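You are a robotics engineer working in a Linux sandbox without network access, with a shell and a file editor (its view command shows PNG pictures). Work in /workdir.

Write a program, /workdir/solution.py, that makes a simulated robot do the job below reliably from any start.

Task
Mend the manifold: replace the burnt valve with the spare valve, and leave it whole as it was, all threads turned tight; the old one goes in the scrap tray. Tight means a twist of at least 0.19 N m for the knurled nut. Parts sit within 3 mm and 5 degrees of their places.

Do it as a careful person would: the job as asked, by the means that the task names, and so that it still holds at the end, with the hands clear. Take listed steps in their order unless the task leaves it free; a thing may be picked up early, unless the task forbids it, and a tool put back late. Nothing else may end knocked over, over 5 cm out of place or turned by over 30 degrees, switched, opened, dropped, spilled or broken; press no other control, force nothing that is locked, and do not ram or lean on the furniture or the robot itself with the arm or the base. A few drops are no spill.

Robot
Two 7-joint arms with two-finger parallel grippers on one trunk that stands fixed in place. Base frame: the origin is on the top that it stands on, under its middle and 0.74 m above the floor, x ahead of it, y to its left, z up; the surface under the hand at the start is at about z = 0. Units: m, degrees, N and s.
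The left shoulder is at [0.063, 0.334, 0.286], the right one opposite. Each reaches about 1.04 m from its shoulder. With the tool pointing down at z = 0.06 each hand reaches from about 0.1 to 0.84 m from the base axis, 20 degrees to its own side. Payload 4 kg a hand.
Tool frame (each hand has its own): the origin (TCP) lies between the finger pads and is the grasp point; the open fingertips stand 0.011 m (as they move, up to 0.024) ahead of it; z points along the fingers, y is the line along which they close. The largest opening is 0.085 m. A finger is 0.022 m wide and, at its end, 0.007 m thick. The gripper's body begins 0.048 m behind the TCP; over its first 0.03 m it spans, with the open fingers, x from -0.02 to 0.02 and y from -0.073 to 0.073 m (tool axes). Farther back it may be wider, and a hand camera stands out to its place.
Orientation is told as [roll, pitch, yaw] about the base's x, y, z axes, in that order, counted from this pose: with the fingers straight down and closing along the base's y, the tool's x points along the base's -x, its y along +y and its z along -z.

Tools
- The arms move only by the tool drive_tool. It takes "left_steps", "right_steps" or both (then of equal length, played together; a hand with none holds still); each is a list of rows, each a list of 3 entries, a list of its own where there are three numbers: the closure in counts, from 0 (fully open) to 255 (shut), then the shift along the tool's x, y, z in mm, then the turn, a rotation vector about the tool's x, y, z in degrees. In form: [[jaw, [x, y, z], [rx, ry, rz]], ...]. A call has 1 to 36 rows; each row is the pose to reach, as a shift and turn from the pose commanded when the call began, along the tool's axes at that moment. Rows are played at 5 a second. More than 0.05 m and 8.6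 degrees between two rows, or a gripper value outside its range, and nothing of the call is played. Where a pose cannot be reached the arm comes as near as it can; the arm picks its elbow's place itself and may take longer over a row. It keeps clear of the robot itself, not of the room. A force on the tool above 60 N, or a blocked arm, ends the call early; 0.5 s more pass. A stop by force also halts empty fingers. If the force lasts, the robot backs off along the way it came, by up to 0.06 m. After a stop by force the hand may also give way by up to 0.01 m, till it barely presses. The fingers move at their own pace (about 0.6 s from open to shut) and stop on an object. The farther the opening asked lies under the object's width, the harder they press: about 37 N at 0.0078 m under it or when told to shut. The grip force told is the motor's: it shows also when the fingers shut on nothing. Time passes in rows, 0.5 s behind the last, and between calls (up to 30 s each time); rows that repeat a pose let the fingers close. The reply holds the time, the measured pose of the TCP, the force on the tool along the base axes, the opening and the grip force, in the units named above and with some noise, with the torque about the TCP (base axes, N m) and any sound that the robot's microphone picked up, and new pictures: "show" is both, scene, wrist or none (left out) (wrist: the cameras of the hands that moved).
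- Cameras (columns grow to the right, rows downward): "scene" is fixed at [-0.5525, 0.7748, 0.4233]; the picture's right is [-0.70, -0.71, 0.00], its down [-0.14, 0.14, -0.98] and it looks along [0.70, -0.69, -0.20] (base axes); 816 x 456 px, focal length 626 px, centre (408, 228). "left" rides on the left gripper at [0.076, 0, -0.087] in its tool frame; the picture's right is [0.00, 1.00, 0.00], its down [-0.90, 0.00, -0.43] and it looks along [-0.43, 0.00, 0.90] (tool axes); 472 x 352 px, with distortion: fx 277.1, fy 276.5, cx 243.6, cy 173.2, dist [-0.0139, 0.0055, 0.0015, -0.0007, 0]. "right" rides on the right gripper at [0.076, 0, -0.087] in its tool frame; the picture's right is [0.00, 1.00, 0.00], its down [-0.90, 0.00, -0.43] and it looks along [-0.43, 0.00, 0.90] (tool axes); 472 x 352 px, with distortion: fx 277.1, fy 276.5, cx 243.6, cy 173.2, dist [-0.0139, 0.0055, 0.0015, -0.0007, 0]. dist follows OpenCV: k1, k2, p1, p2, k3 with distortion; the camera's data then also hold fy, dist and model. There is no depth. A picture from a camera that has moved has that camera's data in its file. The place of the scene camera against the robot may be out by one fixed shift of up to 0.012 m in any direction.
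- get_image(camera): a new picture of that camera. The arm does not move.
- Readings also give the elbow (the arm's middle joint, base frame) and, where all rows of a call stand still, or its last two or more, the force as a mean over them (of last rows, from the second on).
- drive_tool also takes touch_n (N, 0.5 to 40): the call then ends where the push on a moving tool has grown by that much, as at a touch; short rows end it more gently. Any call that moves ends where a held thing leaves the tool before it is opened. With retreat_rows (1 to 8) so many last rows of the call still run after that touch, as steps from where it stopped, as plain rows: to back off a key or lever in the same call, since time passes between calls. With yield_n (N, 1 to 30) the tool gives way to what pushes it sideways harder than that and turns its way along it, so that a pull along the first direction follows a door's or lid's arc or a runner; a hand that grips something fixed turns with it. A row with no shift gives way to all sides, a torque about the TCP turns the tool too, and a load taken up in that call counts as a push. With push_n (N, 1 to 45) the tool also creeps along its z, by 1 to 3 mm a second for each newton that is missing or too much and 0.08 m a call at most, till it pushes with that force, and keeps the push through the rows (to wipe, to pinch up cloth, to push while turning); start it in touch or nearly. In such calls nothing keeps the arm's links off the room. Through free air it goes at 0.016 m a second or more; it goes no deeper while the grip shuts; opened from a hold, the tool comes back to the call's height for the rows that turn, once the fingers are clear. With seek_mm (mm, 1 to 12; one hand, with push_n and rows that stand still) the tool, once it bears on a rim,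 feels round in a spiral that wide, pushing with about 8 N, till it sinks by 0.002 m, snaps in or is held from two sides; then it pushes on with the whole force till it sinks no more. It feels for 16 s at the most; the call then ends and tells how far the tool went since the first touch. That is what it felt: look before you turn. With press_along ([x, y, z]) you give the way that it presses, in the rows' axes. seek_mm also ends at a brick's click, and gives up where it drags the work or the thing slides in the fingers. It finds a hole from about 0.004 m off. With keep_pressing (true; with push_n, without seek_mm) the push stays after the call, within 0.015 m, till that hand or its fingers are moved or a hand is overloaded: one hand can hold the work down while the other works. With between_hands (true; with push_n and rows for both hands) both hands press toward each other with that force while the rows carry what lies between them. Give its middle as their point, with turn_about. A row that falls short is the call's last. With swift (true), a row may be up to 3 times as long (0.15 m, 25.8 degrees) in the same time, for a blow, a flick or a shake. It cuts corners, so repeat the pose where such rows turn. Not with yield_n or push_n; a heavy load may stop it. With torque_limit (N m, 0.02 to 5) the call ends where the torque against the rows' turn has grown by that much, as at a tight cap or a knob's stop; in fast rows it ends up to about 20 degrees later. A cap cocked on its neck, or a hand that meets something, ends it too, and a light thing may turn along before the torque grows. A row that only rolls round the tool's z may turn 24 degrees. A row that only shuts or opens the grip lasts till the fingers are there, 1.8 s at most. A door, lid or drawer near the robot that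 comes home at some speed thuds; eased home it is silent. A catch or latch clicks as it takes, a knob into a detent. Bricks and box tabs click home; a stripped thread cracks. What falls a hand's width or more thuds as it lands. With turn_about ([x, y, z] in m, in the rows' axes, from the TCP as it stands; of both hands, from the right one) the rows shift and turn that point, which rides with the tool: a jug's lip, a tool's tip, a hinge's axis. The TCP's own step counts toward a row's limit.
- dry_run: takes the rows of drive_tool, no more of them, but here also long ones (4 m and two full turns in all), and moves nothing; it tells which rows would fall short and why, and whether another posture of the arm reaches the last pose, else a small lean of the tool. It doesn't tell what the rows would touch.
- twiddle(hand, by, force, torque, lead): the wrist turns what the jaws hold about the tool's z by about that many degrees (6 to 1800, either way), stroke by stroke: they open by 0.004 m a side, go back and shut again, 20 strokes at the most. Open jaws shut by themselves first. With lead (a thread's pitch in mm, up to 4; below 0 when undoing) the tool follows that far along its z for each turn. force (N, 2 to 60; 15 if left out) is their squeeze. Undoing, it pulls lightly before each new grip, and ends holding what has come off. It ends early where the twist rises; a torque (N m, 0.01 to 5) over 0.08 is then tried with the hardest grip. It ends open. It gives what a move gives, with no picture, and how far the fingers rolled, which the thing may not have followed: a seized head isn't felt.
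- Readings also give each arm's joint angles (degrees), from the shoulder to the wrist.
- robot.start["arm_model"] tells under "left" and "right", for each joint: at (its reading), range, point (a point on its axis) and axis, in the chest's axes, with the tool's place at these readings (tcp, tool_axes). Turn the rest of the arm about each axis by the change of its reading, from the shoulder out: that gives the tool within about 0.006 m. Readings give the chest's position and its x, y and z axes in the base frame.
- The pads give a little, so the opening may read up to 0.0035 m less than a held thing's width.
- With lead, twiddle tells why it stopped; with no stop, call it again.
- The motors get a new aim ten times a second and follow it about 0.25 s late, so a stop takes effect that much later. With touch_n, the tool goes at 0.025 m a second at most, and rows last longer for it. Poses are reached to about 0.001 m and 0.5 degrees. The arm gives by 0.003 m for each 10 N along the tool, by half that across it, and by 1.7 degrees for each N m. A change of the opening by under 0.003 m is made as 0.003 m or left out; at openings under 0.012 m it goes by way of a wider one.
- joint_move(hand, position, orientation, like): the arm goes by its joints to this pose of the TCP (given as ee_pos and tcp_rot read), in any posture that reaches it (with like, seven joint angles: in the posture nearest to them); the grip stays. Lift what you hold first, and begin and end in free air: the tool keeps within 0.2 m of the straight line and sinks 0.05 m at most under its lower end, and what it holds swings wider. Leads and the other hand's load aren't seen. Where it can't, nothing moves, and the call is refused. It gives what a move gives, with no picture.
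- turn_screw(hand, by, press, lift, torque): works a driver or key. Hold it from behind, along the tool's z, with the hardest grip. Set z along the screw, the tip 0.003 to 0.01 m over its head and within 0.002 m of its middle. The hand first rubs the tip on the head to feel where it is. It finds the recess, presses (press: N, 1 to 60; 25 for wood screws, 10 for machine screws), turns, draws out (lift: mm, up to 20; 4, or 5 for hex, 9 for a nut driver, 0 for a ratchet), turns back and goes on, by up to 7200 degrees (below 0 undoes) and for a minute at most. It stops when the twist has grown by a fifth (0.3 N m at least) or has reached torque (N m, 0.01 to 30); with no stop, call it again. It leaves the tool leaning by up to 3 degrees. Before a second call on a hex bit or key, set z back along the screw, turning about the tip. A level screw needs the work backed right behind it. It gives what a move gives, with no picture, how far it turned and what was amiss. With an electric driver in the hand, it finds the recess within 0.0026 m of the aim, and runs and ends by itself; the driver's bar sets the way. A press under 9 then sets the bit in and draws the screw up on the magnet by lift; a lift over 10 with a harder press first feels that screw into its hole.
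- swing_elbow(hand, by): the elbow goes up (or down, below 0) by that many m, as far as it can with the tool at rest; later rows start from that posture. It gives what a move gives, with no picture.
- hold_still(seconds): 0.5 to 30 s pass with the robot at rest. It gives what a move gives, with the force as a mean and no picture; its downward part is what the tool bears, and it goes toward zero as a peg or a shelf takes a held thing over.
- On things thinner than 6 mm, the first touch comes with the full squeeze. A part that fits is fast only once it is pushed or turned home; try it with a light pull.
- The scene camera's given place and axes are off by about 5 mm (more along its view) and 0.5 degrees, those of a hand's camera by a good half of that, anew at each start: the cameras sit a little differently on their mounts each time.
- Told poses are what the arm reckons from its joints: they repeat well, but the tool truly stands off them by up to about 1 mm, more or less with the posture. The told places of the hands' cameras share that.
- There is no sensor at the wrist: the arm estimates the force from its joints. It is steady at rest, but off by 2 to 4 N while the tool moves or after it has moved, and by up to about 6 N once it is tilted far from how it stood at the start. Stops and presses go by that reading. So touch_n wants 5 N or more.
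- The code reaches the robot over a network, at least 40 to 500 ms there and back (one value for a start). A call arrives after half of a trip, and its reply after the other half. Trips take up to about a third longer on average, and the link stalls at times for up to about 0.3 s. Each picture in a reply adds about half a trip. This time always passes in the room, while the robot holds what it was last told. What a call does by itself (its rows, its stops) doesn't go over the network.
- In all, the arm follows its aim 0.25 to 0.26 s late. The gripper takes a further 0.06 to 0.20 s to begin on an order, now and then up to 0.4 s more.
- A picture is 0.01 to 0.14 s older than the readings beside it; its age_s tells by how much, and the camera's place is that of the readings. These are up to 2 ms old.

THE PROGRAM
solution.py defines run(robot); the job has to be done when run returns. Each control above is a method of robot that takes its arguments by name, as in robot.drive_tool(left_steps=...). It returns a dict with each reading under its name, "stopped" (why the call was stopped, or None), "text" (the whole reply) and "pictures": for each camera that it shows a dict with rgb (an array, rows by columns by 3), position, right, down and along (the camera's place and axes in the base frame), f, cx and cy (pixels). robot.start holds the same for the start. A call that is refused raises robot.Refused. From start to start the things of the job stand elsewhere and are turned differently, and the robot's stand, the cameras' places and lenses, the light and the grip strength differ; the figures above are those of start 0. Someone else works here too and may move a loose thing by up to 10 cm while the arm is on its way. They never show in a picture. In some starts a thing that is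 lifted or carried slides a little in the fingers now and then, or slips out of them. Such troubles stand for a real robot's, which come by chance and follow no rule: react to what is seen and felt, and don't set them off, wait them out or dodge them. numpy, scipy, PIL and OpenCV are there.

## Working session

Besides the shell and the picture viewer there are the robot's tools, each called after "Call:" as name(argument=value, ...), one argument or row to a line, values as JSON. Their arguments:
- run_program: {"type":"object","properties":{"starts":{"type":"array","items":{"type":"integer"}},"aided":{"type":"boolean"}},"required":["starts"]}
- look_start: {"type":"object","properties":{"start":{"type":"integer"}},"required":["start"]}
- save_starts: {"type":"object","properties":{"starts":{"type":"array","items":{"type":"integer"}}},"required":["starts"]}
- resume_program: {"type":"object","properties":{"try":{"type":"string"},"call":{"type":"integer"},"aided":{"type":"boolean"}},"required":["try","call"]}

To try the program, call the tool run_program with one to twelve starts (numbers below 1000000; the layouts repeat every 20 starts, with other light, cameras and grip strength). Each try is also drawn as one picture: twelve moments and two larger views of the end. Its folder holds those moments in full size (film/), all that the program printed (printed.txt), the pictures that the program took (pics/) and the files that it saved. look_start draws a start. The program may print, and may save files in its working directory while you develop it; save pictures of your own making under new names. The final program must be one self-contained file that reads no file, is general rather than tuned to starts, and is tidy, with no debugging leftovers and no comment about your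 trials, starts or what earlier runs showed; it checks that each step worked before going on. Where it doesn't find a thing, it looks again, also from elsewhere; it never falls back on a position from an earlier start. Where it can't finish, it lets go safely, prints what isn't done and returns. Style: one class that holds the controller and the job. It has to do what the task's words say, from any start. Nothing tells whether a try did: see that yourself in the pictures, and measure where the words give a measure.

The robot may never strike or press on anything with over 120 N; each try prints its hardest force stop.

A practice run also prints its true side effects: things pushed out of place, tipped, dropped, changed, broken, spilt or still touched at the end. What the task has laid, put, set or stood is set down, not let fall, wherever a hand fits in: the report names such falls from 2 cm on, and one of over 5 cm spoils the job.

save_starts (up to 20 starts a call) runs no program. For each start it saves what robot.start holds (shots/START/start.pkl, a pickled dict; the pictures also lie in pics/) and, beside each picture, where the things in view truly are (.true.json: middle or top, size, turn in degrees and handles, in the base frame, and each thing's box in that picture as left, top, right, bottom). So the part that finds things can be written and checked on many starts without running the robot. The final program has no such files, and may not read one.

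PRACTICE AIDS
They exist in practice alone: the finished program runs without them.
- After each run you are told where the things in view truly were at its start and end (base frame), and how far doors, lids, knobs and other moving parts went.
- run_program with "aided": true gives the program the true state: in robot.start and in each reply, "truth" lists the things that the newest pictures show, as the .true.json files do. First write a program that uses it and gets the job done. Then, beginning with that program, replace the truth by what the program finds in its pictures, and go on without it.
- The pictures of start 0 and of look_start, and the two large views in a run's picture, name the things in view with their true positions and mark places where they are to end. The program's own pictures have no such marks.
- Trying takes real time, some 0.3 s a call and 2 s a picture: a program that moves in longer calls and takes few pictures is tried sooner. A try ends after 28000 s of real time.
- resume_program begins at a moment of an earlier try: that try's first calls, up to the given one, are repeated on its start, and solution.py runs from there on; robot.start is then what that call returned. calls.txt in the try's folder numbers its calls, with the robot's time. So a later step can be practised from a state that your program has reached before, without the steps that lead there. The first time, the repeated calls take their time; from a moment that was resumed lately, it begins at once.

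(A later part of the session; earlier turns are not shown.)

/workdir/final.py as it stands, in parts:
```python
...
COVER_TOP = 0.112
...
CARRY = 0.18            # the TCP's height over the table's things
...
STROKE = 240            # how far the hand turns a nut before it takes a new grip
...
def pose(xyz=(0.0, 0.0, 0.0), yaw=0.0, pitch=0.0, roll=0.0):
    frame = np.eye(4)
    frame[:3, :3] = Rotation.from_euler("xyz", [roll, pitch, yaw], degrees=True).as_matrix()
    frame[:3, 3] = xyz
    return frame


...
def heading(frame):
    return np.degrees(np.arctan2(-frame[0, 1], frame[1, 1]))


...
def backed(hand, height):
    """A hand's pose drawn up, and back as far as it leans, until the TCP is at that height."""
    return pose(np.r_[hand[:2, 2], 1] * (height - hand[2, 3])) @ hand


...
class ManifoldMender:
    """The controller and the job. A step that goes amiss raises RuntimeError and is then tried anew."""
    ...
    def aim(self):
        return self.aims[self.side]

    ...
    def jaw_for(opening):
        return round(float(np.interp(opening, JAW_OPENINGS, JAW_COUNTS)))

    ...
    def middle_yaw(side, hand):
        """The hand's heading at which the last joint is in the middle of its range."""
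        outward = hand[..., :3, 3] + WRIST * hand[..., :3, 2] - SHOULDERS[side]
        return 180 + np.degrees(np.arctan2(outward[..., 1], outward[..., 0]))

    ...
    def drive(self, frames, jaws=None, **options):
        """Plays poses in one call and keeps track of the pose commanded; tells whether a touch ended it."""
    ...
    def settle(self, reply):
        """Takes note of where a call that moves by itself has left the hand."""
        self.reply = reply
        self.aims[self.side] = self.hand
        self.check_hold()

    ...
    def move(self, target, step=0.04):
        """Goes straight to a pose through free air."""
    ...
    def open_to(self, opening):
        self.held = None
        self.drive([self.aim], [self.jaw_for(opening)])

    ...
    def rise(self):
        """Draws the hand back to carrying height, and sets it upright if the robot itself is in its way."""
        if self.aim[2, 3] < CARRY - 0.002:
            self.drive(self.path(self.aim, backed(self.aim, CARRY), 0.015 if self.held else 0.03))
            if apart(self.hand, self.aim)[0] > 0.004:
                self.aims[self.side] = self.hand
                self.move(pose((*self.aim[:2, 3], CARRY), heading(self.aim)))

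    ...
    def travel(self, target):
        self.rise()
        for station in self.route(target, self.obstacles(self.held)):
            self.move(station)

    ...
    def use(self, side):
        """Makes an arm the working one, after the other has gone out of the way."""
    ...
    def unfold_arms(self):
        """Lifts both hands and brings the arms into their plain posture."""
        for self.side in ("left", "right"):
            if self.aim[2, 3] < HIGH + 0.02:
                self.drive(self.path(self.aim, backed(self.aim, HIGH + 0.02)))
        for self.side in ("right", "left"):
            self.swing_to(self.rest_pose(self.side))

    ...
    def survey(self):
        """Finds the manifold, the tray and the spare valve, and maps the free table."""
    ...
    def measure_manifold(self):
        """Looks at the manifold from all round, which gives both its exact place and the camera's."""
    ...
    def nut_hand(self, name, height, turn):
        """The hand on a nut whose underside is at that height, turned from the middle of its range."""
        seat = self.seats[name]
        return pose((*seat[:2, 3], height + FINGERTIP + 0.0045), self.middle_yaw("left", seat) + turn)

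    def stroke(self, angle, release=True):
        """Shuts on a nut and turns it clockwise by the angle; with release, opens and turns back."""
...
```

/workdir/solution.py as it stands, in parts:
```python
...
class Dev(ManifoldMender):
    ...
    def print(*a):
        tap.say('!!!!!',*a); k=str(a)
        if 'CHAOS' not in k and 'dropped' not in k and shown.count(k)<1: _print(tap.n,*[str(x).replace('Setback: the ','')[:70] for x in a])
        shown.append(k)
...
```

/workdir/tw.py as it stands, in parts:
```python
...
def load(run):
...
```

```bash
cd /workdir; grep -n -i twiddle runs/021_start77/calls.txt | cut -c1-200 | head -5; sed -n 349,353p runs/021_start77/calls.txt | cut -c1-200; cat src/c_vision.py
```

```text
293:293 732.8 s twiddle
295:295 746.5 s twiddle
350:350 915.9 s twiddle
352:352 949.9 s twiddle
354:354 980.9 s twiddle
349 885.8 s drive_tool
350 915.9 s twiddle
351 917.9 s drive_tool
352 949.9 s twiddle
353 952.1 s drive_tool
    # ------------------------------------------------------------------ models

    @staticmethod
    def build_model(prisms):
        """Samples a shape's edges and faces, and keeps its solids as half-spaces."""
        up = np.array([0.0, 0.0, 1.0])
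        edges, faces, solids = [], [], []
        for prism in prisms:
            corners = np.pad(prism.outline, ((0, 0), (0, 1)))
            sides = np.roll(corners, -1, axis=0) - corners
            lengths = norm(sides, axis=1)
            tangents = sides / lengths[:, None]
            outward = np.cross(tangents, up)
            solid = prism.z1 > prism.z0
            offsets = (outward * corners).sum(axis=1)
            for corner, side, length, tangent, out in zip(corners, sides, lengths, tangents, outward):
                count = max(1, round(length / 0.003))
                for point in corner + side * (np.arange(count)[:, None] + 0.5) / count:
                    edges.append((*point[:2], prism.z1, *tangent, *up, *(out if solid else -up), prism.contrast))
                    if prism.z1 - prism.z0 > 0.002:
                        edges.append((*point[:2], prism.z0, *tangent, *-up, *out, prism.contrast))
                    if prism.colour and prism.z1 - prism.z0 > 0.005:
                        faces += [(*point[:2], z, *out, prism.colour)
                                  for z in np.linspace(prism.z0, prism.z1, 4)[1:3]]
            if solid:
                solids.append((np.vstack([outward, up, -up]), np.r_[offsets, prism.z1, -prism.z0]))
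            if prism.colour:
                low, high = corners.min(axis=0), corners.max(axis=0)
                counts = np.clip(np.round((high - low) / 0.006), 3, 14)
                grid = product(*[low[i] + (high - low)[i] * (np.arange(counts[i]) + 0.5) / counts[i] for i in (0, 1)])
                for x, y in grid:
                    if (outward @ (x, y, 0) < offsets - 0.0015).all():
                        faces += [(x, y, prism.z1, *up, prism.colour), (x, y, prism.z0, *-up, prism.colour)]
        edges, faces = np.array([edge for edge in edges if edge[12]]), np.array(faces)
        for hole in (p for p in prisms if p.z0 == p.z1):
            middle = np.r_[hole.outline.mean(axis=0), hole.z0]
            faces = faces[norm(faces[:, :3] - middle, axis=1) > 0.005]
        return Record(edges=edges[:, :12].reshape(-1, 4, 3), contrasts=edges[:, 12],
                      points=faces[:, :3], normals=faces[:, 3:6], colours=faces[:, 6].astype(int),
                      solids=solids, corners=corners_of(prisms))

    @staticmethod
    def unobstructed(model, points, eye):
        """Which points of a model the model itself does not hide from an eye given in its frame."""
        seen = np.ones(len(points), bool)
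        for normals, offsets in model.solids:
            outside = points @ normals.T - offsets + 0.0001
            rate = (eye - points) @ normals.T
            crossing = -outside / np.where(np.abs(rate) < 1e-12, 1e-12, rate)
            enter = np.where(rate < 0, crossing, 0).max(axis=1)
            leave = np.where(rate >= 0, crossing, 1).min(axis=1)
            seen &= np.maximum(enter, 0) >= leave
        return seen

    # ------------------------------------------------------------------ pictures

    def make_view(self, side, reply):
        """A hand camera's picture, with every pixel sorted by its colour against the table's."""
        picture = reply["pictures"][side]
        camera = pose(picture["position"])
        camera[:3, :3] = Rotation.from_matrix(
            np.transpose([picture["right"], picture["down"], picture["along"]])).as_matrix()
        view = Record(side=side, camera=camera, hand=self.pose_in(reply, side), lens=picture)
        rgb = np.asarray(picture["rgb"], np.float32)
        logs = np.log(cv2.GaussianBlur(rgb, (0, 0), 0.8) + 8)
        tint = np.dstack([logs.mean(axis=2), logs[..., 0] - logs[..., 1], logs[..., 2] - logs[..., 1]])
        fingers = self.finger_mask(view, reply[side + "_opening"], rgb.shape[:2])
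        table = self.table_tint(view, tint, fingers)
        light, red, blue = np.moveaxis(tint - table, 2, 0)
        cool = cv2.GaussianBlur(blue - 0.6 * red, (0, 0), 1.0)
        rules = [(HIDDEN, fingers), (RED, red > 0.9), (GREEN, (red < -0.25) & (blue < -0.1)),
                 (BLUE, blue - red > np.where(light > -1.45, 0.75, 1.25)), (BRASS, (blue < -0.85) & (light > -1.75)),
                 (DARK, light < -1.45), (GREY, cool > 0.05), (BRASS, (rgb[..., 0] > 228) & (light > 0.15)),
                 (BROWN, cool < -0.2), (TABLE, light > -0.8)]
        view.labels = np.select([test for _, test in rules], [label for label, _ in rules], DARK).astype(np.uint8)
        balanced = cv2.GaussianBlur(rgb, (0, 0), 0.6) / np.exp(table[0] + [table[1], 0, table[2]]).astype(np.float32)
        view.tone = balanced @ np.float32([[1 / 3, 1, -0.6], [1 / 3, -1, -0.6], [1 / 3, 0, 1.2]])
        return view

    def finger_mask(self, view, opening, shape):
        mask = np.zeros(shape, np.uint8)
        inner, outer = opening / 2 - 0.0005, opening / 2 + 0.012
        profile = (inner + 0.004, 0.016), (outer + 0.006, 0.0), (0.075, 0.035), (0.075, 0.07), (0.01, 0.06)
        for sign in (-1, 1):
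            pad = [(x, sign * y, z) for x, y, z in product((-0.013, 0.013), (inner, outer), (-0.025, 0.016))]
            links = [(x, sign * y, z) for x in (-0.02, 0.02) for y, z in profile]
            for piece in (pad, links):
                pixels = self.project(view, placed(view.hand, np.array(piece)))
                cv2.fillConvexPoly(mask, cv2.convexHull(np.round(pixels).astype(np.int32)), 1)
        return cv2.dilate(mask, np.ones((5, 5), np.uint8)) > 0

    def table_tint(self, view, tint, fingers):
        """The table's brightness and tint in this picture: the commonest ones where the table must be."""
        estimate = self.tints.get(view.side)
        if estimate is None:
            ground = np.array(list(product(np.arange(0.1, 0.36, 0.005), np.arange(-0.7, 0.7, 0.005), [0.0])))
            pixels = self.project(view, ground)
            usable = self.sample(~fingers, pixels, False)
            estimate = np.median([self.sample(tint[..., i], pixels, 0)[usable] for i in range(3)], axis=1)
        values = tint[~fingers][::7]
        for _ in range(6):
            alike = (np.abs(values - estimate) < (0.5, 0.03, 0.04)).all(axis=1)
            if alike.sum() > 300:
                estimate = np.median(values[alike], axis=0)
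        self.tints.setdefault(view.side, estimate)
        return estimate

    def project(self, view, points, mount=None):
        camera = view.camera @ (self.mounts[view.side] if mount is None else mount)
        x, y, z = np.moveaxis((points - camera[:3, 3]) @ camera[:3, :3], -1, 0)
        x, y = (np.clip(value / np.maximum(z, 1e-4), -3, 3) for value in (x, y))
        lens = view.lens
        k1, k2, p1, p2, k3 = lens.get("dist", np.zeros(5))
        r2 = np.minimum(x * x + y * y, 2)
        gain = 1 + r2 * (k1 + r2 * (k2 + r2 * k3))
        column = lens["f"] * (x * gain + 2 * p1 * x * y + p2 * (r2 + 2 * x * x)) + lens["cx"]
        row = lens.get("fy", lens["f"]) * (y * gain + p1 * (r2 + 2 * y * y) + 2 * p2 * x * y) + lens["cy"]
        return np.stack([column, row], axis=-1) - 0.5

    @staticmethod
    def sample(image, pixels, outside):
        column, row = np.moveaxis(np.round(pixels).astype(int), -1, 0)
        inside = (column >= 0) & (column < image.shape[1]) & (row >= 0) & (row < image.shape[0])
        return np.where(inside, image[row * inside, column * inside], outside)

    def eye(self, view, frame):
        return (inv(frame) @ view.camera @ self.mounts[view.side])[:3, 3]

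    # ------------------------------------------------------------------ fitting models to pictures

    def match_edges(self, view, model, frame, reach):
        """For each visible point of the model's outline, the nearest strong edge across it."""
        eye = self.eye(view, frame)
        points, tangents, first, second = np.moveaxis(model.edges, 1, 0)
        outline = (((eye - points) * first).sum(axis=1) > 0) != (((eye - points) * second).sum(axis=1) > 0)
        outline &= self.sample(view.labels, self.project(view, placed(frame, points)), HIDDEN) != HIDDEN
        outline[outline] = self.unobstructed(model, points[outline], eye)
        if not outline.any():
            return None
        points = points[outline]
        pixels = self.project(view, placed(frame, points))
        along = self.project(view, placed(frame, points + 0.0005 * tangents[outline])) - pixels
        along /= norm(along, axis=1, keepdims=True) + 1e-9
        across = along[:, ::-1] * (1, -1)
        steps = np.arange(-reach - 1, reach + 1.1, 0.5)
        lines = pixels[:, None] + across[:, None] * steps[:, None]
        profile = sum(cv2.remap(view.tone, np.float32(lines + k * along[:, None]), None, cv2.INTER_LINEAR,
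                                borderMode=cv2.BORDER_REPLICATE) for k in (-0.8, 0, 0.8)) / 3
        slope = norm(profile[:, 2:] - profile[:, :-2], axis=2)
        before, here, after = slope[:, :-2], slope[:, 1:-1], slope[:, 2:]
        peaks = np.where((here >= before) & (here > after), here, 0)
        best = np.arange(len(points)), np.argmax(peaks * np.exp(-(steps[2:-2] / reach) ** 2), axis=1)
        bend = np.minimum(before[best] - 2 * here[best] + after[best], -1e-9)
        offsets = steps[2:-2][best[1]] + np.clip(0.25 * (before[best] - after[best]) / bend, -0.25, 0.25)
        weights = np.clip((peaks[best] - 0.02) / 0.06, 0, 1)
        found = (np.abs(offsets) < max(1, 0.0006 * view.lens["f"] / norm(eye))) & (weights > 0.2)
        return Record(view=view, points=points, across=across, targets=pixels + across * offsets[:, None],
                      weights=weights, hits=found.sum(), misses=model.contrasts[outline] @ ~found)

    def fit(self, views, name, frame, slack, reaches, axes=np.eye(4), calibrate=False):
        """Moves a model until its outline lies on the pictures' edges; gives its pose and how well it fits.

        slack is how far the pose may be out along and about the axes given. With calibrate, the
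        camera's seat on its mount is fitted as well.
        """
        model, side = self.models[name], views[0].side
        scale = np.r_[slack, np.repeat([0.004, 0.5], 3) * calibrate]
        free = scale > 0
        mount, into_frame = self.mounts[side], axes[:3, :3].T @ frame[:3, :3]

        def unpack(values):
            change = np.zeros(12)
            change[free] = values * scale[free]
            return frame @ twist((change[:6].reshape(2, 3) @ into_frame).ravel()), mount @ twist(change[6:])

        def misfit(values, matches, soft):
            trial, seat = unpack(values)
            errors = np.concatenate([
                ((self.project(m.view, placed(trial, m.points), seat) - m.targets) * m.across).sum(axis=1)
                for m in matches])
            weights = np.concatenate([m.weights for m in matches])
            return np.r_[np.sign(errors) * np.sqrt(weights * np.log1p((errors / soft) ** 2)), values]

        values, fitted = np.zeros(free.sum()), frame
        for reach in (*reaches, None):
            matches = [m for m in (self.match_edges(view, model, fitted, reach or 2) for view in views) if m]
            if not matches:
                return Record(frame=fitted, edges=0.0, colours=0.0, score=0.0)
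            if reach:
                values = least_squares(misfit, values, args=(matches, reach / 4), xtol=1e-3, ftol=1e-4).x
                fitted, self.mounts[side] = unpack(values)
        hits, misses = np.mean([(m.hits, m.misses) for m in matches], axis=0)
        colours = np.mean([self.colour_match(view, name, fitted) for view in views])
        return Record(frame=fitted, edges=hits / (hits + misses), colours=colours,
                      score=colours + 1.5 * (hits - misses) / len(model.edges))

    @staticmethod
    def agreement(labels, colours):
        """How well sampled labels (..., points) bear out the colours expected there, from 0 to 1."""
        weights = 1 / np.sqrt(np.bincount(colours)[colours])
        return LIKENESS[colours, labels] @ (weights / weights.sum())

    def colour_match(self, view, name, frame):
        """How well the picture bears out the colours of a model's visible surface."""
        model, eye = self.models[name], self.eye(view, frame)
        facing = ((eye - model.points) * model.normals).sum(axis=1) > 0.5 * norm(eye - model.points, axis=1)
        facing &= self.unobstructed(model, model.points, eye)
        labels = self.sample(view.labels, self.project(view, placed(frame, model.points[facing])), HIDDEN)
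        seen = labels < HIDDEN
        if seen.sum() <= 0.5 * len(seen):
            return 0.0
        return self.agreement(labels[seen], model.colours[facing][seen])

    @staticmethod
    def surround(corners):
        """Points on the table all round a thing that lies at the origin."""
        low, high = corners.min(axis=0) - 0.01, corners.max(axis=0) + 0.01
        return np.array([(x, y, 0.006) for x, y in product(*np.linspace(low[:2], high[:2], 8).T)
                         if x in (low[0], high[0]) or y in (low[1], high[1])])

    def scan(self, view, name, turn, places):
        """Tries a model at every place and heading; gives the few poses whose colours fit best."""
        model, rest = self.models[name], lying(name, turn)
        corners, points = placed(rest, model.corners), placed(rest, model.points)
        on_top = (model.normals @ rest[2, :3] > 0.7) & self.unobstructed(model, model.points, 9 * rest[2, :3])
        shown = on_top & (points[:, 2] > corners[:, 2].max() - 0.04) | (name in NUTS)
        points, colours = points[shown], model.colours[shown]
        common = np.flatnonzero(np.bincount(colours) > 0.15 * len(colours))
        radius = 0.7 * np.abs(points[:, :2]).max(axis=0).min()
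        ring = circle(radius, 6, points[:, 2].mean())
        middles = self.sample(view.labels, self.project(view, places[:, None] + ring), HIDDEN)
        places = places[LIKENESS[common].max(axis=0)[middles].mean(axis=1) > 0.6]
        if not len(places):
            return []
        stride, rim = 1 + len(points) // 120, self.surround(corners)
        points, colours = np.vstack([points[::stride], rim]), np.r_[colours[::stride], [TABLE] * len(rim)]
        yaws = np.arange(0, 1 if name in NUTS and turn in (0, 180) else 360, 10)
        scores = np.array([self.agreement(self.sample(
            view.labels, self.project(view, places[:, None] + placed(pose(yaw=yaw), points)), HIDDEN), colours)
            for yaw in yaws])
        best = []
        count, window = (18, 15) if name in NUTS and len(yaws) > 1 else (3, 45)
        while len(best) < count and scores.max() > 0.6:
            row, column = np.unravel_index(scores.argmax(), scores.shape)
            best.append(pose(places[column], yaws[row]) @ rest)
            scores[np.ix_(np.abs(wrapped(yaws - yaws[row])) < window, norm(places - places[column], axis=1) < 0.02)] = 0
        return best

    def refine(self, view, name, frame, slack, axes=np.eye(4)):
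        """Fits a pose that is within about 6 mm to one picture."""
        reach = np.clip(0.006 * view.lens["f"] / norm(self.eye(view, frame)), 4, 14)
        return self.fit([view], name, frame, slack, (reach, 0.6 * reach, max(2, 0.3 * reach), 2), axes)
```

```bash
cd /workdir; cat > x4.py <<'E'

def run(robot):
    d=ManifoldMender(robot)
    d.jaws['left']=d.jaw_for(0.039)
    h=d.hand
    home=pose((0.2402,0.0219,0.1400),123)
    print('start',h[:3,3],heading(h), d.middle_yaw('left',h))
    home=pose((0.2402,0.0219,0.1400),d.middle_yaw('left',h))
    def manual():
        d.move(home,0.02)
        d.drive([d.aim],[255]); d.drive([d.aim]*4)
        t0=d.reply['left_torque'][2]; out=[]
        for a in (2,2,2,3,3,4,6,8):
            d.drive([d.aim@pose(yaw=-a)]*4)
            out.append((round(d.reply['left_torque'][2]-t0,2), round(heading(d.hand)-heading(d.aim),1)))
        print('manual t0',t0,'grip',d.reply['left_grip_force'],out)
        d.open_to(0.039)
    manual()
    for f in (40,40,40,60,60,20,20,40):
        d.move(home,0.02)
        t=d.reply['time_s']
        d.settle(robot.twiddle(hand='left',by=540,force=f,torque=0.35,lead=1.0)); d.jaws['left']=d.jaw_for(0.039)
        print(f,d.reply['fingers rolled'],d.reply['strokes'],d.reply['stopped'],round(d.reply['time_s']-t),d.reply.get('sound'))
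    manual()
E
cat final.py x4.py > solution.py; python3 -c "import solution"
```

```text
(no output)
```

Call:
resume_program(
  try="021_start77",
  call=350,
)

```text
start 77: the program ran to its end; ended at 1189 s after 40 calls; force stops 1, the hardest at 70 N; side effects: none; picture: runs/022_start77/film.png
truly, at the start (base frame, m): grey valve middle [0.24, 0.04, 0.037], turned -90.0 degrees; spare valve middle [0.156, -0.162, 0.009], turned -15.0 degrees; feed plate middle [0.24, 0.056, 0.07], turned -90.0 degrees; grey valve middle [0.24, 0.039, 0.087], turned -90.0 degrees; end cover middle [0.24, 0.05, 0.104], turned -90.0 degrees; knurled nut middle [0.24, 0.078, 0.12], turned -90.0 degrees; knurled nut middle [0.24, 0.022, 0.12], turned -90.0 degrees; burnt valve middle [0.24, 0.04, 0.053], turned -90.0 degrees; scrap tray top [0.27, 0.3, 0.004], turned -90.0 degrees; scrap tray middle [0.27, 0.3, 0.015], turned -90.0 degrees; valve leaflet middle [0.589, 0.149, 0.133], turned -103.0 degrees
truly, at the end (base frame, m): grey valve middle [0.239, 0.04, 0.037], turned -90.0 degrees; spare valve middle [0.239, 0.039, 0.054], turned -90.0 degrees; feed plate middle [0.239, 0.055, 0.071], turned -90.0 degrees; grey valve middle [0.24, 0.039, 0.088], turned -89.0 degrees; end cover middle [0.356, -0.037, 0.008], turned -92.0 degrees; knurled nut middle [0.345, -0.141, 0.009], turned -15.0 degrees; knurled nut middle [0.361, 0.06, 0.009], turned 153.0 degrees; burnt valve middle [0.279, 0.309, 0.013], turned -90.0 degrees; scrap tray top [0.27, 0.3, 0.004], turned -90.0 degrees; scrap tray middle [0.27, 0.3, 0.015], turned -90.0 degrees; valve leaflet middle [0.589, 0.149, 0.133], turned -103.0 degrees
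start [ 0.3389 -0.0055  0.1392] 167.26086490380393 131.28294862907828
manual t0 0.05 grip 40.4 [(0.1, np.float64(0.4)), (0.11, np.float64(0.4)), (-0.04, np.float64(0.2)), (-0.04, np.float64(0.5)), (0.02, np.float64(0.2)), (0.05, np.float64(0.3)), (-0.11, np.float64(0.0)), (0.14, np.float64(0.5))]
40 247.0 4 it turns too hard, or the strokes slip, at about 0.23 N m 33 None
40 247.0 4 it turns too hard, or the strokes slip, at about 0.23 N m 32 None
40 247.0 4 it turns too hard, or the strokes slip, at about 0.23 N m 32 None
60 247.0 4 it turns too hard, or the strokes slip, at about 0.24 N m 33 None
60 247.0 4 it turns too hard, or the strokes slip, at about 0.23 N m 32 None
20 247.0 4 it turns too hard, or the strokes slip, at about 0.23 N m 30 None
20 540.0 4 None 40 None
40 298.0 4 it turns too hard, or the strokes slip, at about 0.26 N m 34 None
manual t0 0.03 grip 40.0 [(0.24, np.float64(0.2)), (0.13, np.float64(0.3)), (0.15, np.float64(0.1)), (0.15, np.float64(0.3)), (-0.02, np.float64(0.0)), (0.16, np.float64(0.2)), (-0.01, np.float64(0.3)), (0.06, np.float64(0.2))]
```

```bash
cd /workdir; cat > x4.py <<'E'

def run(robot):
    d=ManifoldMender(robot)
    d.unfold_arms(); d.survey(); d.measure_manifold(); d.use('left')
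    name='second nut'
    d.jaws['left']=d.jaw_for(0.038)
    home=d.nut_hand(name,COVER_TOP+0.001,0)
    d.travel(backed(home,CARRY)); d.move(home,0.02)
    def tz(n=6):
        v=[]
        for _ in range(n):
            d.drive([d.aim]); v.append(d.reply['left_torque'][2])
        return np.mean(v),np.std(v)
    def manual(sign,steps):
        d.move(home,0.02)
        d.drive([d.aim],[255])
        t0,s=tz(); out=[]
        for a in steps:
            d.drive([d.aim@pose(yaw=sign*a)]*2)
            out.append('%.2f'%(tz()[0]-t0))
        print('manual',sign,'t0 %.2f s %.2f'%(t0,s),'grip',d.reply['left_grip_force'],' '.join(out))
        d.open_to(0.039)
    def tw(f):
        d.move(home,0.02)
        t=d.reply['time_s']
        d.settle(robot.twiddle(hand='left',by=540,force=f,torque=0.35,lead=1.0)); d.jaws['left']=d.jaw_for(0.039)
        print(f,d.reply['fingers rolled'],d.reply['strokes'],(d.reply['stopped'] or 'None')[:70],round(d.reply['time_s']-t))
    undo=(1,1,1,1,1,2,3,5,8,8,8)
    manual(1,undo)
    for f in (20,20,20,20,20,40,40,40,40,40): tw(f)
    manual(1,undo)
    for f in (40,40,40): tw(f)
    manual(1,undo)
    manual(-1,(8,8,8,4,4,2,2,2,2,2,4,4,8))
    for f in (40,40): tw(f)
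    d.rise()
E
cat final.py x4.py > solution.py; python3 -c "import solution"
```

```text
(no output)
```

Call:
run_program(
  starts=[77,45,75],
  aided=true,
)

```text
start 77: the program ran to its end; ended at 834 s after 421 calls; force stops 0; side effects: none; picture: runs/023_start77/film.png
truly, at the start (base frame, m): grey valve middle [0.24, 0.04, 0.037], turned -90.0 degrees; spare valve middle [0.156, -0.162, 0.009], turned -15.0 degrees; feed plate middle [0.24, 0.056, 0.07], turned -90.0 degrees; grey valve middle [0.24, 0.039, 0.087], turned -90.0 degrees; end cover middle [0.24, 0.05, 0.104], turned -90.0 degrees; knurled nut middle [0.24, 0.078, 0.12], turned -90.0 degrees; knurled nut middle [0.24, 0.022, 0.12], turned -90.0 degrees; burnt valve middle [0.24, 0.04, 0.053], turned -90.0 degrees; scrap tray top [0.27, 0.3, 0.004], turned -90.0 degrees; scrap tray middle [0.27, 0.3, 0.015], turned -90.0 degrees; valve leaflet middle [0.589, 0.149, 0.133], turned -103.0 degrees
truly, at the end (base frame, m): grey valve middle [0.24, 0.04, 0.037], turned -90.0 degrees; spare valve middle [0.156, -0.162, 0.009], turned -15.0 degrees; feed plate middle [0.24, 0.056, 0.07], turned -90.0 degrees; grey valve middle [0.24, 0.039, 0.087], turned -90.0 degrees; end cover middle [0.24, 0.05, 0.104], turned -90.0 degrees; knurled nut middle [0.24, 0.078, 0.12], turned -90.0 degrees; knurled nut middle [0.24, 0.022, 0.12], turned -129.0 degrees; burnt valve middle [0.24, 0.04, 0.053], turned -90.0 degrees; scrap tray top [0.27, 0.3, 0.004], turned -90.0 degrees; scrap tray middle [0.27, 0.3, 0.015], turned -90.0 degrees; valve leaflet middle [0.589, 0.149, 0.133], turned -103.0 degrees
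manual 1 t0 0.01 s 0.02 grip 40.4 -0.03 -0.04 0.02 0.01 -0.00 0.01 0.08 0.23 -0.00 -0.08 0.00
20 230.0 4 the twist at the wrist rose to the torque asked for 30
20 231.0 4 the twist at the wrist rose to the torque asked for 28
20 230.0 4 the twist at the wrist rose to the torque asked for 28
20 230.0 4 the twist at the wrist rose to the torque asked for 28
20 28.0 2 the twist at the wrist rose to the torque asked for 14
40 1.0 2 the twist at the wrist rose to the torque asked for 12
40 231.0 4 the twist at the wrist rose to the torque asked for 29
40 70.0 3 the twist at the wrist rose to the torque asked for 16
40 1.0 2 the twist at the wrist rose to the torque asked for 12
40 58.0 4 the twist at the wrist rose to the torque asked for 24
manual 1 t0 0.09 s 0.15 grip 39.9 -0.08 -0.17 -0.04 -0.10 -0.05 -0.23 -0.21 -0.18 -0.08 -0.01 -0.09
40 22.0 2 the twist at the wrist rose to the torque asked for 14
40 0.0 2 the twist at the wrist rose to the torque asked for 12
40 22.0 2 the twist at the wrist rose to the torque asked for 14
manual 1 t0 0.13 s 0.07 grip 39.3 -0.02 0.08 0.02 0.05 -0.11 -0.12 -0.23 -0.17 -0.24 -0.16 -0.22
manual -1 t0 0.08 s 0.01 grip 40.0 -0.05 -0.03 0.10 -0.01 0.09 -0.10 -0.14 -0.20 -0.10 -0.18 -0.05 0.10 -0.02
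40 230.0 4 the twist at the wrist rose to the torque asked for 29
40 290.0 5 the twist at the wrist rose to the torque asked for 42

start 45: the program ran to its end; ended at 904 s after 423 calls; force stops 0; side effects: none; picture: runs/023_start45/film.png
truly, at the start (base frame, m): grey valve middle [0.24, -0.061, 0.037], turned -90.0 degrees; spare valve middle [0.123, -0.183, 0.009], turned 129.0 degrees; feed plate middle [0.24, -0.044, 0.07], turned -90.0 degrees; grey valve middle [0.24, -0.061, 0.087], turned -90.0 degrees; end cover middle [0.24, -0.05, 0.104], turned -90.0 degrees; knurled nut middle [0.24, -0.022, 0.12], turned -90.0 degrees; knurled nut middle [0.24, -0.078, 0.12], turned -90.0 degrees; burnt valve middle [0.24, -0.061, 0.053], turned -90.0 degrees; valve leaflet middle [0.498, 0.047, 0.133], turned -72.0 degrees; scrap tray middle [0.27, 0.2, 0.015], turned -90.0 degrees
truly, at the end (base frame, m): grey valve middle [0.24, -0.061, 0.037], turned -90.0 degrees; spare valve middle [0.123, -0.183, 0.009], turned 129.0 degrees; feed plate middle [0.24, -0.044, 0.07], turned -90.0 degrees; grey valve middle [0.24, -0.061, 0.087], turned -90.0 degrees; end cover middle [0.24, -0.05, 0.104], turned -90.0 degrees; knurled nut middle [0.24, -0.022, 0.12], turned -90.0 degrees; knurled nut middle [0.24, -0.078, 0.12], turned -139.0 degrees; burnt valve middle [0.24, -0.061, 0.053], turned -90.0 degrees; scrap tray top [0.27, 0.2, 0.004], turned -90.0 degrees; valve leaflet middle [0.498, 0.047, 0.133], turned -72.0 degrees; scrap tray middle [0.27, 0.2, 0.015], turned -90.0 degrees
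manual 1 t0 -0.09 s 0.01 grip 34.4 0.04 0.01 0.04 0.15 0.12 0.13 0.22 0.03 0.15 0.13 0.10
20 392.0 9 the twist at the wrist rose to the torque asked for 62
20 540.0 4 None 40
20 249.0 5 the twist at the wrist rose to the torque asked for 36
20 232.0 6 the twist at the wrist rose to the torque asked for 42
20 210.0 4 the twist at the wrist rose to the torque asked for 28
40 211.0 5 the twist at the wrist rose to the torque asked for 37
40 21.0 2 the twist at the wrist rose to the torque asked for 14
40 21.0 2 the twist at the wrist rose to the torque asked for 14
40 390.0 5 the twist at the wrist rose to the torque asked for 45
40 540.0 4 None 41
manual 1 t0 0.05 s 0.17 grip 34.9 -0.22 -0.12 -0.19 -0.15 -0.18 -0.30 -0.23 -0.12 -0.04 0.24 -0.25
40 0.0 2 the twist at the wrist rose to the torque asked for 12
40 222.0 4 the twist at the wrist rose to the torque asked for 29
40 0.0 2 the twist at the wrist rose to the torque asked for 12
manual 1 t0 0.24 s 0.12 grip 35.2 0.03 -0.21 -0.28 -0.26 -0.38 -0.35 -0.37 -0.39 -0.23 -0.00 -0.36
manual -1 t0 0.03 s 0.17 grip 34.9 -0.13 -0.11 -0.05 0.16 0.18 0.26 0.11 0.03 0.09 -0.07 -0.10 -0.20 0.31
40 540.0 5 None 52
40 68.0 4 the twist at the wrist rose to the torque asked for 23

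start 75: the program ran to its end; ended at 611 s after 419 calls; force stops 0; side effects: none; picture: runs/023_start75/film.png
truly, at the start (base frame, m): grey valve middle [0.19, -0.161, 0.037], turned -90.0 degrees; spare valve middle [0.306, -0.323, 0.009], turned -135.0 degrees; feed plate middle [0.19, -0.144, 0.07], turned -90.0 degrees; grey valve middle [0.19, -0.161, 0.087], turned -90.0 degrees; end cover middle [0.19, -0.15, 0.104], turned -90.0 degrees; knurled nut middle [0.19, -0.122, 0.12], turned -90.0 degrees; knurled nut middle [0.19, -0.178, 0.12], turned -90.0 degrees; burnt valve middle [0.19, -0.161, 0.053], turned -90.0 degrees; scrap tray top [0.22, 0.1, 0.004], turned -90.0 degrees; valve leaflet middle [0.562, -0.159, 0.133], turned -86.0 degrees
truly, at the end (base frame, m): grey valve middle [0.19, -0.161, 0.037], turned -90.0 degrees; spare valve middle [0.306, -0.323, 0.009], turned -135.0 degrees; feed plate middle [0.19, -0.144, 0.07], turned -90.0 degrees; grey valve middle [0.19, -0.161, 0.087], turned -90.0 degrees; end cover middle [0.19, -0.15, 0.104], turned -90.0 degrees; knurled nut middle [0.19, -0.122, 0.12], turned -90.0 degrees; knurled nut middle [0.19, -0.178, 0.12], turned -124.0 degrees; burnt valve middle [0.19, -0.161, 0.053], turned -90.0 degrees; scrap tray top [0.22, 0.1, 0.004], turned -90.0 degrees; scrap tray middle [0.22, 0.1, 0.015], turned -90.0 degrees; valve leaflet middle [0.562, -0.159, 0.133], turned -86.0 degrees
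manual 1 t0 0.09 s 0.01 grip 38.8 -0.04 0.02 -0.09 -0.11 -0.03 -0.04 -0.18 -0.05 -0.01 -0.05 0.03
20 213.0 4 the twist at the wrist rose to the torque asked for 29
20 2.0 2 the twist at the wrist rose to the torque asked for 12
20 2.0 2 the twist at the wrist rose to the torque asked for 12
20 2.0 2 the twist at the wrist rose to the torque asked for 12
20 2.0 2 the twist at the wrist rose to the torque asked for 11
40 2.0 2 the twist at the wrist rose to the torque asked for 12
40 2.0 2 the twist at the wrist rose to the torque asked for 12
40 1.0 2 the twist at the wrist rose to the torque asked for 12
40 1.0 2 the twist at the wrist rose to the torque asked for 12
40 1.0 2 the twist at the wrist rose to the torque asked for 12
manual 1 t0 -0.18 s 0.12 grip 38.7 0.07 0.02 0.09 0.14 0.04 0.21 0.23 0.12 0.08 0.13 0.26
40 21.0 2 the twist at the wrist rose to the torque asked for 13
40 1.0 2 the twist at the wrist rose to the torque asked for 12
40 2.0 2 the twist at the wrist rose to the torque asked for 12
manual 1 t0 -0.21 s 0.09 grip 39.0 0.09 0.05 0.03 0.18 0.08 0.11 0.23 0.20 0.17 0.28 0.29
manual -1 t0 0.16 s 0.01 grip 38.8 0.05 -0.24 -0.04 0.19 0.13 0.05 -0.00 -0.09 -0.09 -0.07 -0.17 -0.17 -0.01
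40 1.0 2 the twist at the wrist rose to the torque asked for 12
40 2.0 2 the twist at the wrist rose to the torque asked for 12
```

```bash
cd /workdir; ls runs/020_start77 runs/023_start77; python3 - <<'E'
import pickle,glob,re
for d in sorted(glob.glob('runs/019_*')+glob.glob('runs/020_*')+glob.glob('runs/021_*')):
    L=pickle.load(open(d+'/calls.pkl','rb'))
    tr=[r['truth'] for n,k,r in L if isinstance(r,dict) and r.get('truth')]
    print(d[5:],[(t['centre'],t['yaw']) for t in tr[-1] if t['name']=='knurled nut'])
print([t for t in tr[-1] if t['name']=='knurled nut'])
E
```

```text
runs/020_start77:
calls.pkl
calls.txt
film
film.png
ground.png
log.txt
pics
printed.txt
solution.py

runs/023_start77:
calls.txt
film
film.png
pics
printed.txt
solution.py
019_start40 [([0.24, -0.122, 0.12], -93.0), ([0.24, -0.178, 0.12], 112.0)]
019_start41 [([0.24, -0.022, 0.12], -116.0), ([0.24, -0.078, 0.12], -127.0)]
019_start42 [([0.24, -0.122, 0.12], -91.0), ([0.24, -0.178, 0.12], 116.0)]
019_start43 [([0.19, -0.022, 0.12], 117.0), ([0.19, -0.078, 0.12], 110.0)]
019_start44 [([0.24, -0.022, 0.12], -114.0), ([0.24, -0.078, 0.12], -123.0)]
019_start45 [([0.24, -0.022, 0.12], -115.0), ([0.24, -0.078, 0.12], -129.0)]
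019_start46 [([0.24, -0.072, 0.12], -116.0), ([0.24, -0.128, 0.12], -125.0)]
019_start47 [([0.24, -0.022, 0.12], -114.0), ([0.24, -0.078, 0.12], -122.0)]
019_start48 [([0.24, -0.122, 0.12], -120.0), ([0.24, -0.178, 0.12], 143.0)]
019_start49 [([0.19, -0.122, 0.12], 111.0), ([0.19, -0.178, 0.12], 105.0)]
019_start50 [([0.24, -0.122, 0.12], -121.0), ([0.24, -0.178, 0.12], 143.0)]
019_start51 [([0.24, -0.072, 0.12], -122.0), ([0.24, -0.128, 0.12], -129.0)]
020_start52 [([0.24, -0.122, 0.12], -120.0), ([0.24, -0.178, 0.12], 113.0)]
020_start53 [([0.24, -0.022, 0.12], -113.0), ([0.24, -0.078, 0.12], -124.0)]
020_start54 [([0.24, -0.122, 0.12], -88.0), ([0.24, -0.178, 0.12], -157.0)]
020_start55 [([0.19, -0.122, 0.12], 111.0), ([0.19, -0.178, 0.12], 109.0)]
020_start56 [([0.24, -0.022, 0.12], -116.0), ([0.24, -0.078, 0.12], -58.0)]
020_start57 [([0.24, 0.078, 0.12], 106.0), ([0.24, 0.022, 0.12], -119.0)]
020_start58 [([0.24, -0.122, 0.12], -119.0), ([0.116, -0.075, 0.014], -29.0)]
020_start59 [([0.24, -0.122, 0.12], -121.0), ([0.24, -0.178, 0.12], 139.0)]
020_start73 [([0.24, -0.022, 0.12], -114.0), ([0.24, -0.078, 0.12], -120.0)]
020_start75 [([0.19, -0.122, 0.12], 113.0), ([0.19, -0.178, 0.12], 87.0)]
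020_start77 [([0.24, 0.078, 0.12], 108.0), ([0.24, 0.022, 0.12], 95.0)]
020_start79 [([0.24, -0.122, 0.12], -87.0), ([0.24, -0.178, 0.12], 117.0)]
021_start58 [([0.24, -0.122, 0.12], -10.0), ([0.24, -0.178, 0.12], 40.0)]
021_start61 [([0.24, -0.022, 0.12], -139.0), ([0.24, -0.078, 0.12], -178.0)]
021_start63 [([0.19, -0.022, 0.12], 115.0), ([0.19, -0.078, 0.12], -129.0)]
021_start66 [([-0.025, -0.074, 0.009], -101.0), ([0.328, -0.245, 0.009], 158.0)]
021_start69 [([0.19, -0.122, 0.12], -154.0), ([0.19, -0.178, 0.12], 140.0)]
021_start71 [([0.24, -0.072, 0.12], 5.0), ([0.24, -0.128, 0.12], -60.0)]
021_start75 [([0.19, -0.122, 0.12], -135.0), ([0.19, -0.178, 0.12], 170.0)]
021_start77 [([0.24, 0.078, 0.12], 106.0), ([0.24, 0.022, 0.12], -100.0)]
[{'name': 'knurled nut', 'centre': [0.24, 0.078, 0.12], 'size': [0.027, 0.027, 0.017], 'yaw': 106.0, 'tilt': 0, 'foot_top_z': [0.112, 0.129]}, {'name': 'knurled nut', 'centre': [0.24, 0.022, 0.12], 'size': [0.027, 0.027, 0.017], 'yaw': -100.0, 'tilt': 0, 'foot_top_z': [0.112, 0.129]}]
```

```bash
cd /workdir; cat > x4.py <<'E'

def run(robot):
    d=ManifoldMender(robot)
    d.unfold_arms(); d.survey(); d.measure_manifold(); d.use('left')
    name='second nut'
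    d.jaws['left']=d.jaw_for(0.038)
    home=d.nut_hand(name,COVER_TOP+0.001,0)
    d.travel(backed(home,CARRY)); d.move(home,0.02)
    def yaw():
        r=robot.get_image(camera='left')
        c=[t for t in r['truth'] if t['name']=='knurled nut']
        return min(c,key=lambda t:norm(np.array(t['centre'])-home[:3,3]))['yaw']
    def loosen():
        d.move(d.nut_hand(name,COVER_TOP+0.001,-STROKE/2),0.02)
        d.stroke(-STROKE)
        return yaw()
    def tw(f,q):
        d.move(home,0.02)
        d.settle(robot.twiddle(hand='left',by=540,force=f,torque=q,lead=1.0)); d.jaws['left']=d.jaw_for(0.039)
        s=d.reply['stopped'] or 'None'
        return '[f%d q%.2f r%d s%d %s -> %d]'%(f,q,d.reply['fingers rolled'],d.reply['strokes'],'ok' if 'rose to' in s else s[-22:],yaw())
    for seq in ([(20,.35)]*3,[(20,.35)]*3,[(40,.35)]*3,[(40,.35)]*3,[(10,.35)]*2,[(20,.1),(20,.19),(20,.26),(20,.35),(20,.5),(20,.8)],[(20,.19),(20,.19),(20,.5)]):
        print('loose',loosen(),' '.join(tw(*s) for s in seq))
    d.rise()
E
cat final.py x4.py > solution.py; python3 -c "import solution"
```

```text
(no output)
```

Call:
run_program(
  starts=[77,45,75,41],
  aided=true,
)

```text
start 77: the program ran to its end; ended at 782 s after 121 calls; force stops 0; side effects: none; picture: runs/024_start77/film.png
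truly, at the start (base frame, m): grey valve middle [0.24, 0.04, 0.037], turned -90.0 degrees; spare valve middle [0.156, -0.162, 0.009], turned -15.0 degrees; feed plate middle [0.24, 0.056, 0.07], turned -90.0 degrees; grey valve middle [0.24, 0.039, 0.087], turned -90.0 degrees; end cover middle [0.24, 0.05, 0.104], turned -90.0 degrees; knurled nut middle [0.24, 0.078, 0.12], turned -90.0 degrees; knurled nut middle [0.24, 0.022, 0.12], turned -90.0 degrees; burnt valve middle [0.24, 0.04, 0.053], turned -90.0 degrees; scrap tray top [0.27, 0.3, 0.004], turned -90.0 degrees; scrap tray middle [0.27, 0.3, 0.015], turned -90.0 degrees; valve leaflet middle [0.589, 0.149, 0.133], turned -103.0 degrees
truly, at the end (base frame, m): grey valve middle [0.24, 0.04, 0.037], turned -90.0 degrees; spare valve middle [0.156, -0.162, 0.009], turned -15.0 degrees; feed plate middle [0.24, 0.056, 0.07], turned -90.0 degrees; grey valve middle [0.24, 0.039, 0.087], turned -90.0 degrees; end cover middle [0.24, 0.05, 0.104], turned -90.0 degrees; knurled nut middle [0.24, 0.078, 0.12], turned -90.0 degrees; knurled nut middle [0.24, 0.022, 0.12], turned -131.0 degrees; burnt valve middle [0.24, 0.04, 0.053], turned -90.0 degrees; scrap tray top [0.27, 0.3, 0.004], turned -90.0 degrees; scrap tray middle [0.27, 0.3, 0.015], turned -90.0 degrees; valve leaflet middle [0.589, 0.149, 0.133], turned -103.0 degrees
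loose 150.0 [f20 q0.35 r269 s4 ok -> -120] [f20 q0.35 r230 s4 ok -> -127] [f20 q0.35 r1 s2 ok -> -127]
loose 104.0 [f20 q0.35 r193 s3 ok -> -121] [f20 q0.35 r231 s4 ok -> -126] [f20 q0.35 r77 s4 ok -> -128]
loose 103.0 [f40 q0.35 r193 s3 ok -> -120] [f40 q0.35 r231 s4 ok -> -126] [f40 q0.35 r231 s4 ok -> -128]
loose 103.0 [f40 q0.35 r193 s3 ok -> -121] [f40 q0.35 r17 s2 ok -> -121] [f40 q0.35 r230 s4 ok -> -127]
loose 104.0 [f10 q0.35 r193 s3 ok -> -122] [f10 q0.35 r17 s2 ok -> -124]
loose 104.0 [f20 q0.10 r194 s3 ok -> -95] [f20 q0.19 r1 s2 ok -> -112] [f20 q0.26 r2 s2 ok -> -113] [f20 q0.35 r11 s2 ok -> -118] [f20 q0.50 r21 s2 ok -> -125] [f20 q0.80 r434 s7 lip, at about 0.67 N m -> -129]
loose 104.0 [f20 q0.19 r193 s3 ok -> -105] [f20 q0.19 r2 s2 ok -> -107] [f20 q0.50 r536 s8 None -> -131]

start 45: the program crashed; ended at 599 s after 115 calls; force stops 0; side effects: none; picture: runs/024_start45/film.png
truly, at the start (base frame, m): grey valve middle [0.24, -0.061, 0.037], turned -90.0 degrees; spare valve middle [0.123, -0.183, 0.009], turned 129.0 degrees; feed plate middle [0.24, -0.044, 0.07], turned -90.0 degrees; grey valve middle [0.24, -0.061, 0.087], turned -90.0 degrees; end cover middle [0.24, -0.05, 0.104], turned -90.0 degrees; knurled nut middle [0.24, -0.022, 0.12], turned -90.0 degrees; knurled nut middle [0.24, -0.078, 0.12], turned -90.0 degrees; burnt valve middle [0.24, -0.061, 0.053], turned -90.0 degrees; valve leaflet middle [0.498, 0.047, 0.133], turned -72.0 degrees; scrap tray middle [0.27, 0.2, 0.015], turned -90.0 degrees
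truly, at the end (base frame, m): grey valve middle [0.24, -0.061, 0.037], turned -90.0 degrees; spare valve middle [0.123, -0.183, 0.009], turned 129.0 degrees; feed plate middle [0.24, -0.044, 0.07], turned -90.0 degrees; grey valve middle [0.24, -0.061, 0.087], turned -90.0 degrees; end cover middle [0.24, -0.05, 0.104], turned -90.0 degrees; knurled nut middle [0.24, -0.022, 0.12], turned -90.0 degrees; knurled nut middle [0.24, -0.078, 0.12], turned -128.0 degrees; burnt valve middle [0.24, -0.061, 0.053], turned -90.0 degrees; valve leaflet middle [0.498, 0.047, 0.133], turned -72.0 degrees; scrap tray middle [0.27, 0.2, 0.015], turned -90.0 degrees
loose 151.0 [f20 q0.35 r258 s4 ok -> -118] [f20 q0.35 r2 s2 ok -> -122] [f20 q0.35 r1 s2 ok -> -123]
loose 97.0 [f20 q0.35 r210 s4 ok -> -121] [f20 q0.35 r11 s2 ok -> -124] [f20 q0.35 r280 s7 ok -> -126]
loose 97.0 [f40 q0.35 r210 s4 ok -> -120] [f40 q0.35 r10 s2 ok -> -123] [f40 q0.35 r114 s6 ok -> -126]
loose 98.0 [f40 q0.35 r184 s3 ok -> -120] [f40 q0.35 r1 s2 ok -> -122] [f40 q0.35 r2 s2 ok -> -123]
loose 98.0 [f10 q0.35 r185 s3 ok -> -122] [f10 q0.35 r1 s2 ok -> -123]
Traceback (most recent call last):
  File "solution.py", line 1522, in run
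    print('loose',loosen(),' '.join(tw(*s) for s in seq))
                           ~~~~~~~~^^^^^^^^^^^^^^^^^^^^^
  File "solution.py", line 1522, in <genexpr>
    print('loose',loosen(),' '.join(tw(*s) for s in seq))
                                    ~~^^^^
  File "solution.py", line 1517, in tw
    d.move(home,0.02)
    ~~~~~~^^^^^^^^^^^
  File "solution.py", line 307, in move
    raise RuntimeError("the hand did not get where it was sent")
RuntimeError: the hand did not get where it was sent

start 75: the program ran to its end; ended at 669 s after 124 calls; force stops 0; side effects: none; picture: runs/024_start75/film.png
truly, at the start (base frame, m): grey valve middle [0.19, -0.161, 0.037], turned -90.0 degrees; spare valve middle [0.306, -0.323, 0.009], turned -135.0 degrees; feed plate middle [0.19, -0.144, 0.07], turned -90.0 degrees; grey valve middle [0.19, -0.161, 0.087], turned -90.0 degrees; end cover middle [0.19, -0.15, 0.104], turned -90.0 degrees; knurled nut middle [0.19, -0.122, 0.12], turned -90.0 degrees; knurled nut middle [0.19, -0.178, 0.12], turned -90.0 degrees; burnt valve middle [0.19, -0.161, 0.053], turned -90.0 degrees; scrap tray top [0.22, 0.1, 0.004], turned -90.0 degrees; valve leaflet middle [0.562, -0.159, 0.133], turned -86.0 degrees
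truly, at the end (base frame, m): grey valve middle [0.19, -0.161, 0.037], turned -90.0 degrees; spare valve middle [0.306, -0.323, 0.009], turned -135.0 degrees; feed plate middle [0.19, -0.144, 0.07], turned -90.0 degrees; grey valve middle [0.19, -0.161, 0.087], turned -90.0 degrees; end cover middle [0.19, -0.15, 0.104], turned -90.0 degrees; knurled nut middle [0.19, -0.122, 0.12], turned -90.0 degrees; knurled nut middle [0.19, -0.178, 0.12], turned -129.0 degrees; burnt valve middle [0.19, -0.161, 0.053], turned -90.0 degrees; scrap tray middle [0.22, 0.1, 0.015], turned -90.0 degrees; valve leaflet middle [0.562, -0.159, 0.133], turned -86.0 degrees
loose 150.0 [f20 q0.35 r265 s4 ok -> -122] [f20 q0.35 r2 s2 ok -> -124] [f20 q0.35 r2 s2 ok -> -125]
loose 117.0 [f20 q0.35 r213 s4 ok -> -121] [f20 q0.35 r1 s2 ok -> -124] [f20 q0.35 r2 s2 ok -> -124]
loose 117.0 [f40 q0.35 r213 s4 ok -> -120] [f40 q0.35 r2 s2 ok -> -123] [f40 q0.35 r2 s2 ok -> -124]
loose 117.0 [f40 q0.35 r213 s4 ok -> -120] [f40 q0.35 r1 s2 ok -> -124] [f40 q0.35 r1 s2 ok -> -125]
loose 117.0 [f10 q0.35 r213 s4 ok -> -117] [f10 q0.35 r1 s2 ok -> -124]
loose 117.0 [f20 q0.10 r200 s4 ok -> -95] [f20 q0.19 r2 s2 ok -> -103] [f20 q0.26 r2 s2 ok -> -112] [f20 q0.35 r29 s2 ok -> -124] [f20 q0.50 r29 s2 ok -> -125] [f20 q0.80 r540 s4 None -> -129]
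loose 87.0 [f20 q0.19 r164 s3 ok -> -104] [f20 q0.19 r1 s2 ok -> -96] [f20 q0.50 r540 s8 None -> -129]

start 41: the program crashed; ended at 562 s after 110 calls; force stops 0; side effects: none; picture: runs/024_start41/film.png
truly, at the start (base frame, m): grey valve middle [0.24, -0.061, 0.037], turned -90.0 degrees; spare valve middle [0.233, -0.268, 0.009], turned 7.0 degrees; feed plate middle [0.24, -0.044, 0.07], turned -90.0 degrees; grey valve middle [0.24, -0.061, 0.087], turned -90.0 degrees; end cover middle [0.24, -0.05, 0.104], turned -90.0 degrees; knurled nut middle [0.24, -0.022, 0.12], turned -90.0 degrees; knurled nut middle [0.24, -0.078, 0.12], turned -90.0 degrees; burnt valve middle [0.24, -0.061, 0.053], turned -90.0 degrees; scrap tray top [0.27, 0.2, 0.004], turned -90.0 degrees; valve leaflet middle [0.586, -0.107, 0.133], turned -81.0 degrees; scrap tray middle [0.27, 0.2, 0.015], turned -90.0 degrees
truly, at the end (base frame, m): grey valve middle [0.24, -0.061, 0.037], turned -90.0 degrees; spare valve middle [0.233, -0.268, 0.009], turned 7.0 degrees; feed plate middle [0.24, -0.044, 0.07], turned -90.0 degrees; grey valve middle [0.24, -0.061, 0.087], turned -90.0 degrees; end cover middle [0.24, -0.05, 0.104], turned -90.0 degrees; knurled nut middle [0.24, -0.022, 0.12], turned -90.0 degrees; knurled nut middle [0.24, -0.078, 0.12], turned -131.0 degrees; burnt valve middle [0.24, -0.061, 0.053], turned -90.0 degrees; scrap tray middle [0.27, 0.2, 0.015], turned -90.0 degrees; valve leaflet middle [0.586, -0.107, 0.133], turned -81.0 degrees
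loose 150.0 [f20 q0.35 r249 s4 ok -> -119] [f20 q0.35 r2 s2 ok -> -117] [f20 q0.35 r8 s2 ok -> -124]
loose 98.0 [f20 q0.35 r184 s3 ok -> -121] [f20 q0.35 r1 s2 ok -> -117] [f20 q0.35 r2 s2 ok -> -120]
loose 120.0 [f40 q0.35 r233 s4 ok -> -118] [f40 q0.35 r2 s2 ok -> -122] [f40 q0.35 r2 s2 ok -> -122]
loose 98.0 [f40 q0.35 r184 s3 ok -> -123] [f40 q0.35 r1 s2 ok -> -125] [f40 q0.35 r8 s2 ok -> -120]
loose 120.0 [f10 q0.35 r233 s4 ok -> -121] [f10 q0.35 r11 s2 ok -> -124]
Traceback (most recent call last):
  File "solution.py", line 1522, in run
    print('loose',loosen(),' '.join(tw(*s) for s in seq))
                           ~~~~~~~~^^^^^^^^^^^^^^^^^^^^^
  File "solution.py", line 1522, in <genexpr>
    print('loose',loosen(),' '.join(tw(*s) for s in seq))
                                    ~~^^^^
  File "solution.py", line 1517, in tw
    d.move(home,0.02)
    ~~~~~~^^^^^^^^^^^
  File "solution.py", line 307, in move
    raise RuntimeError("the hand did not get where it was sent")
RuntimeError: the hand did not get where it was sent
```

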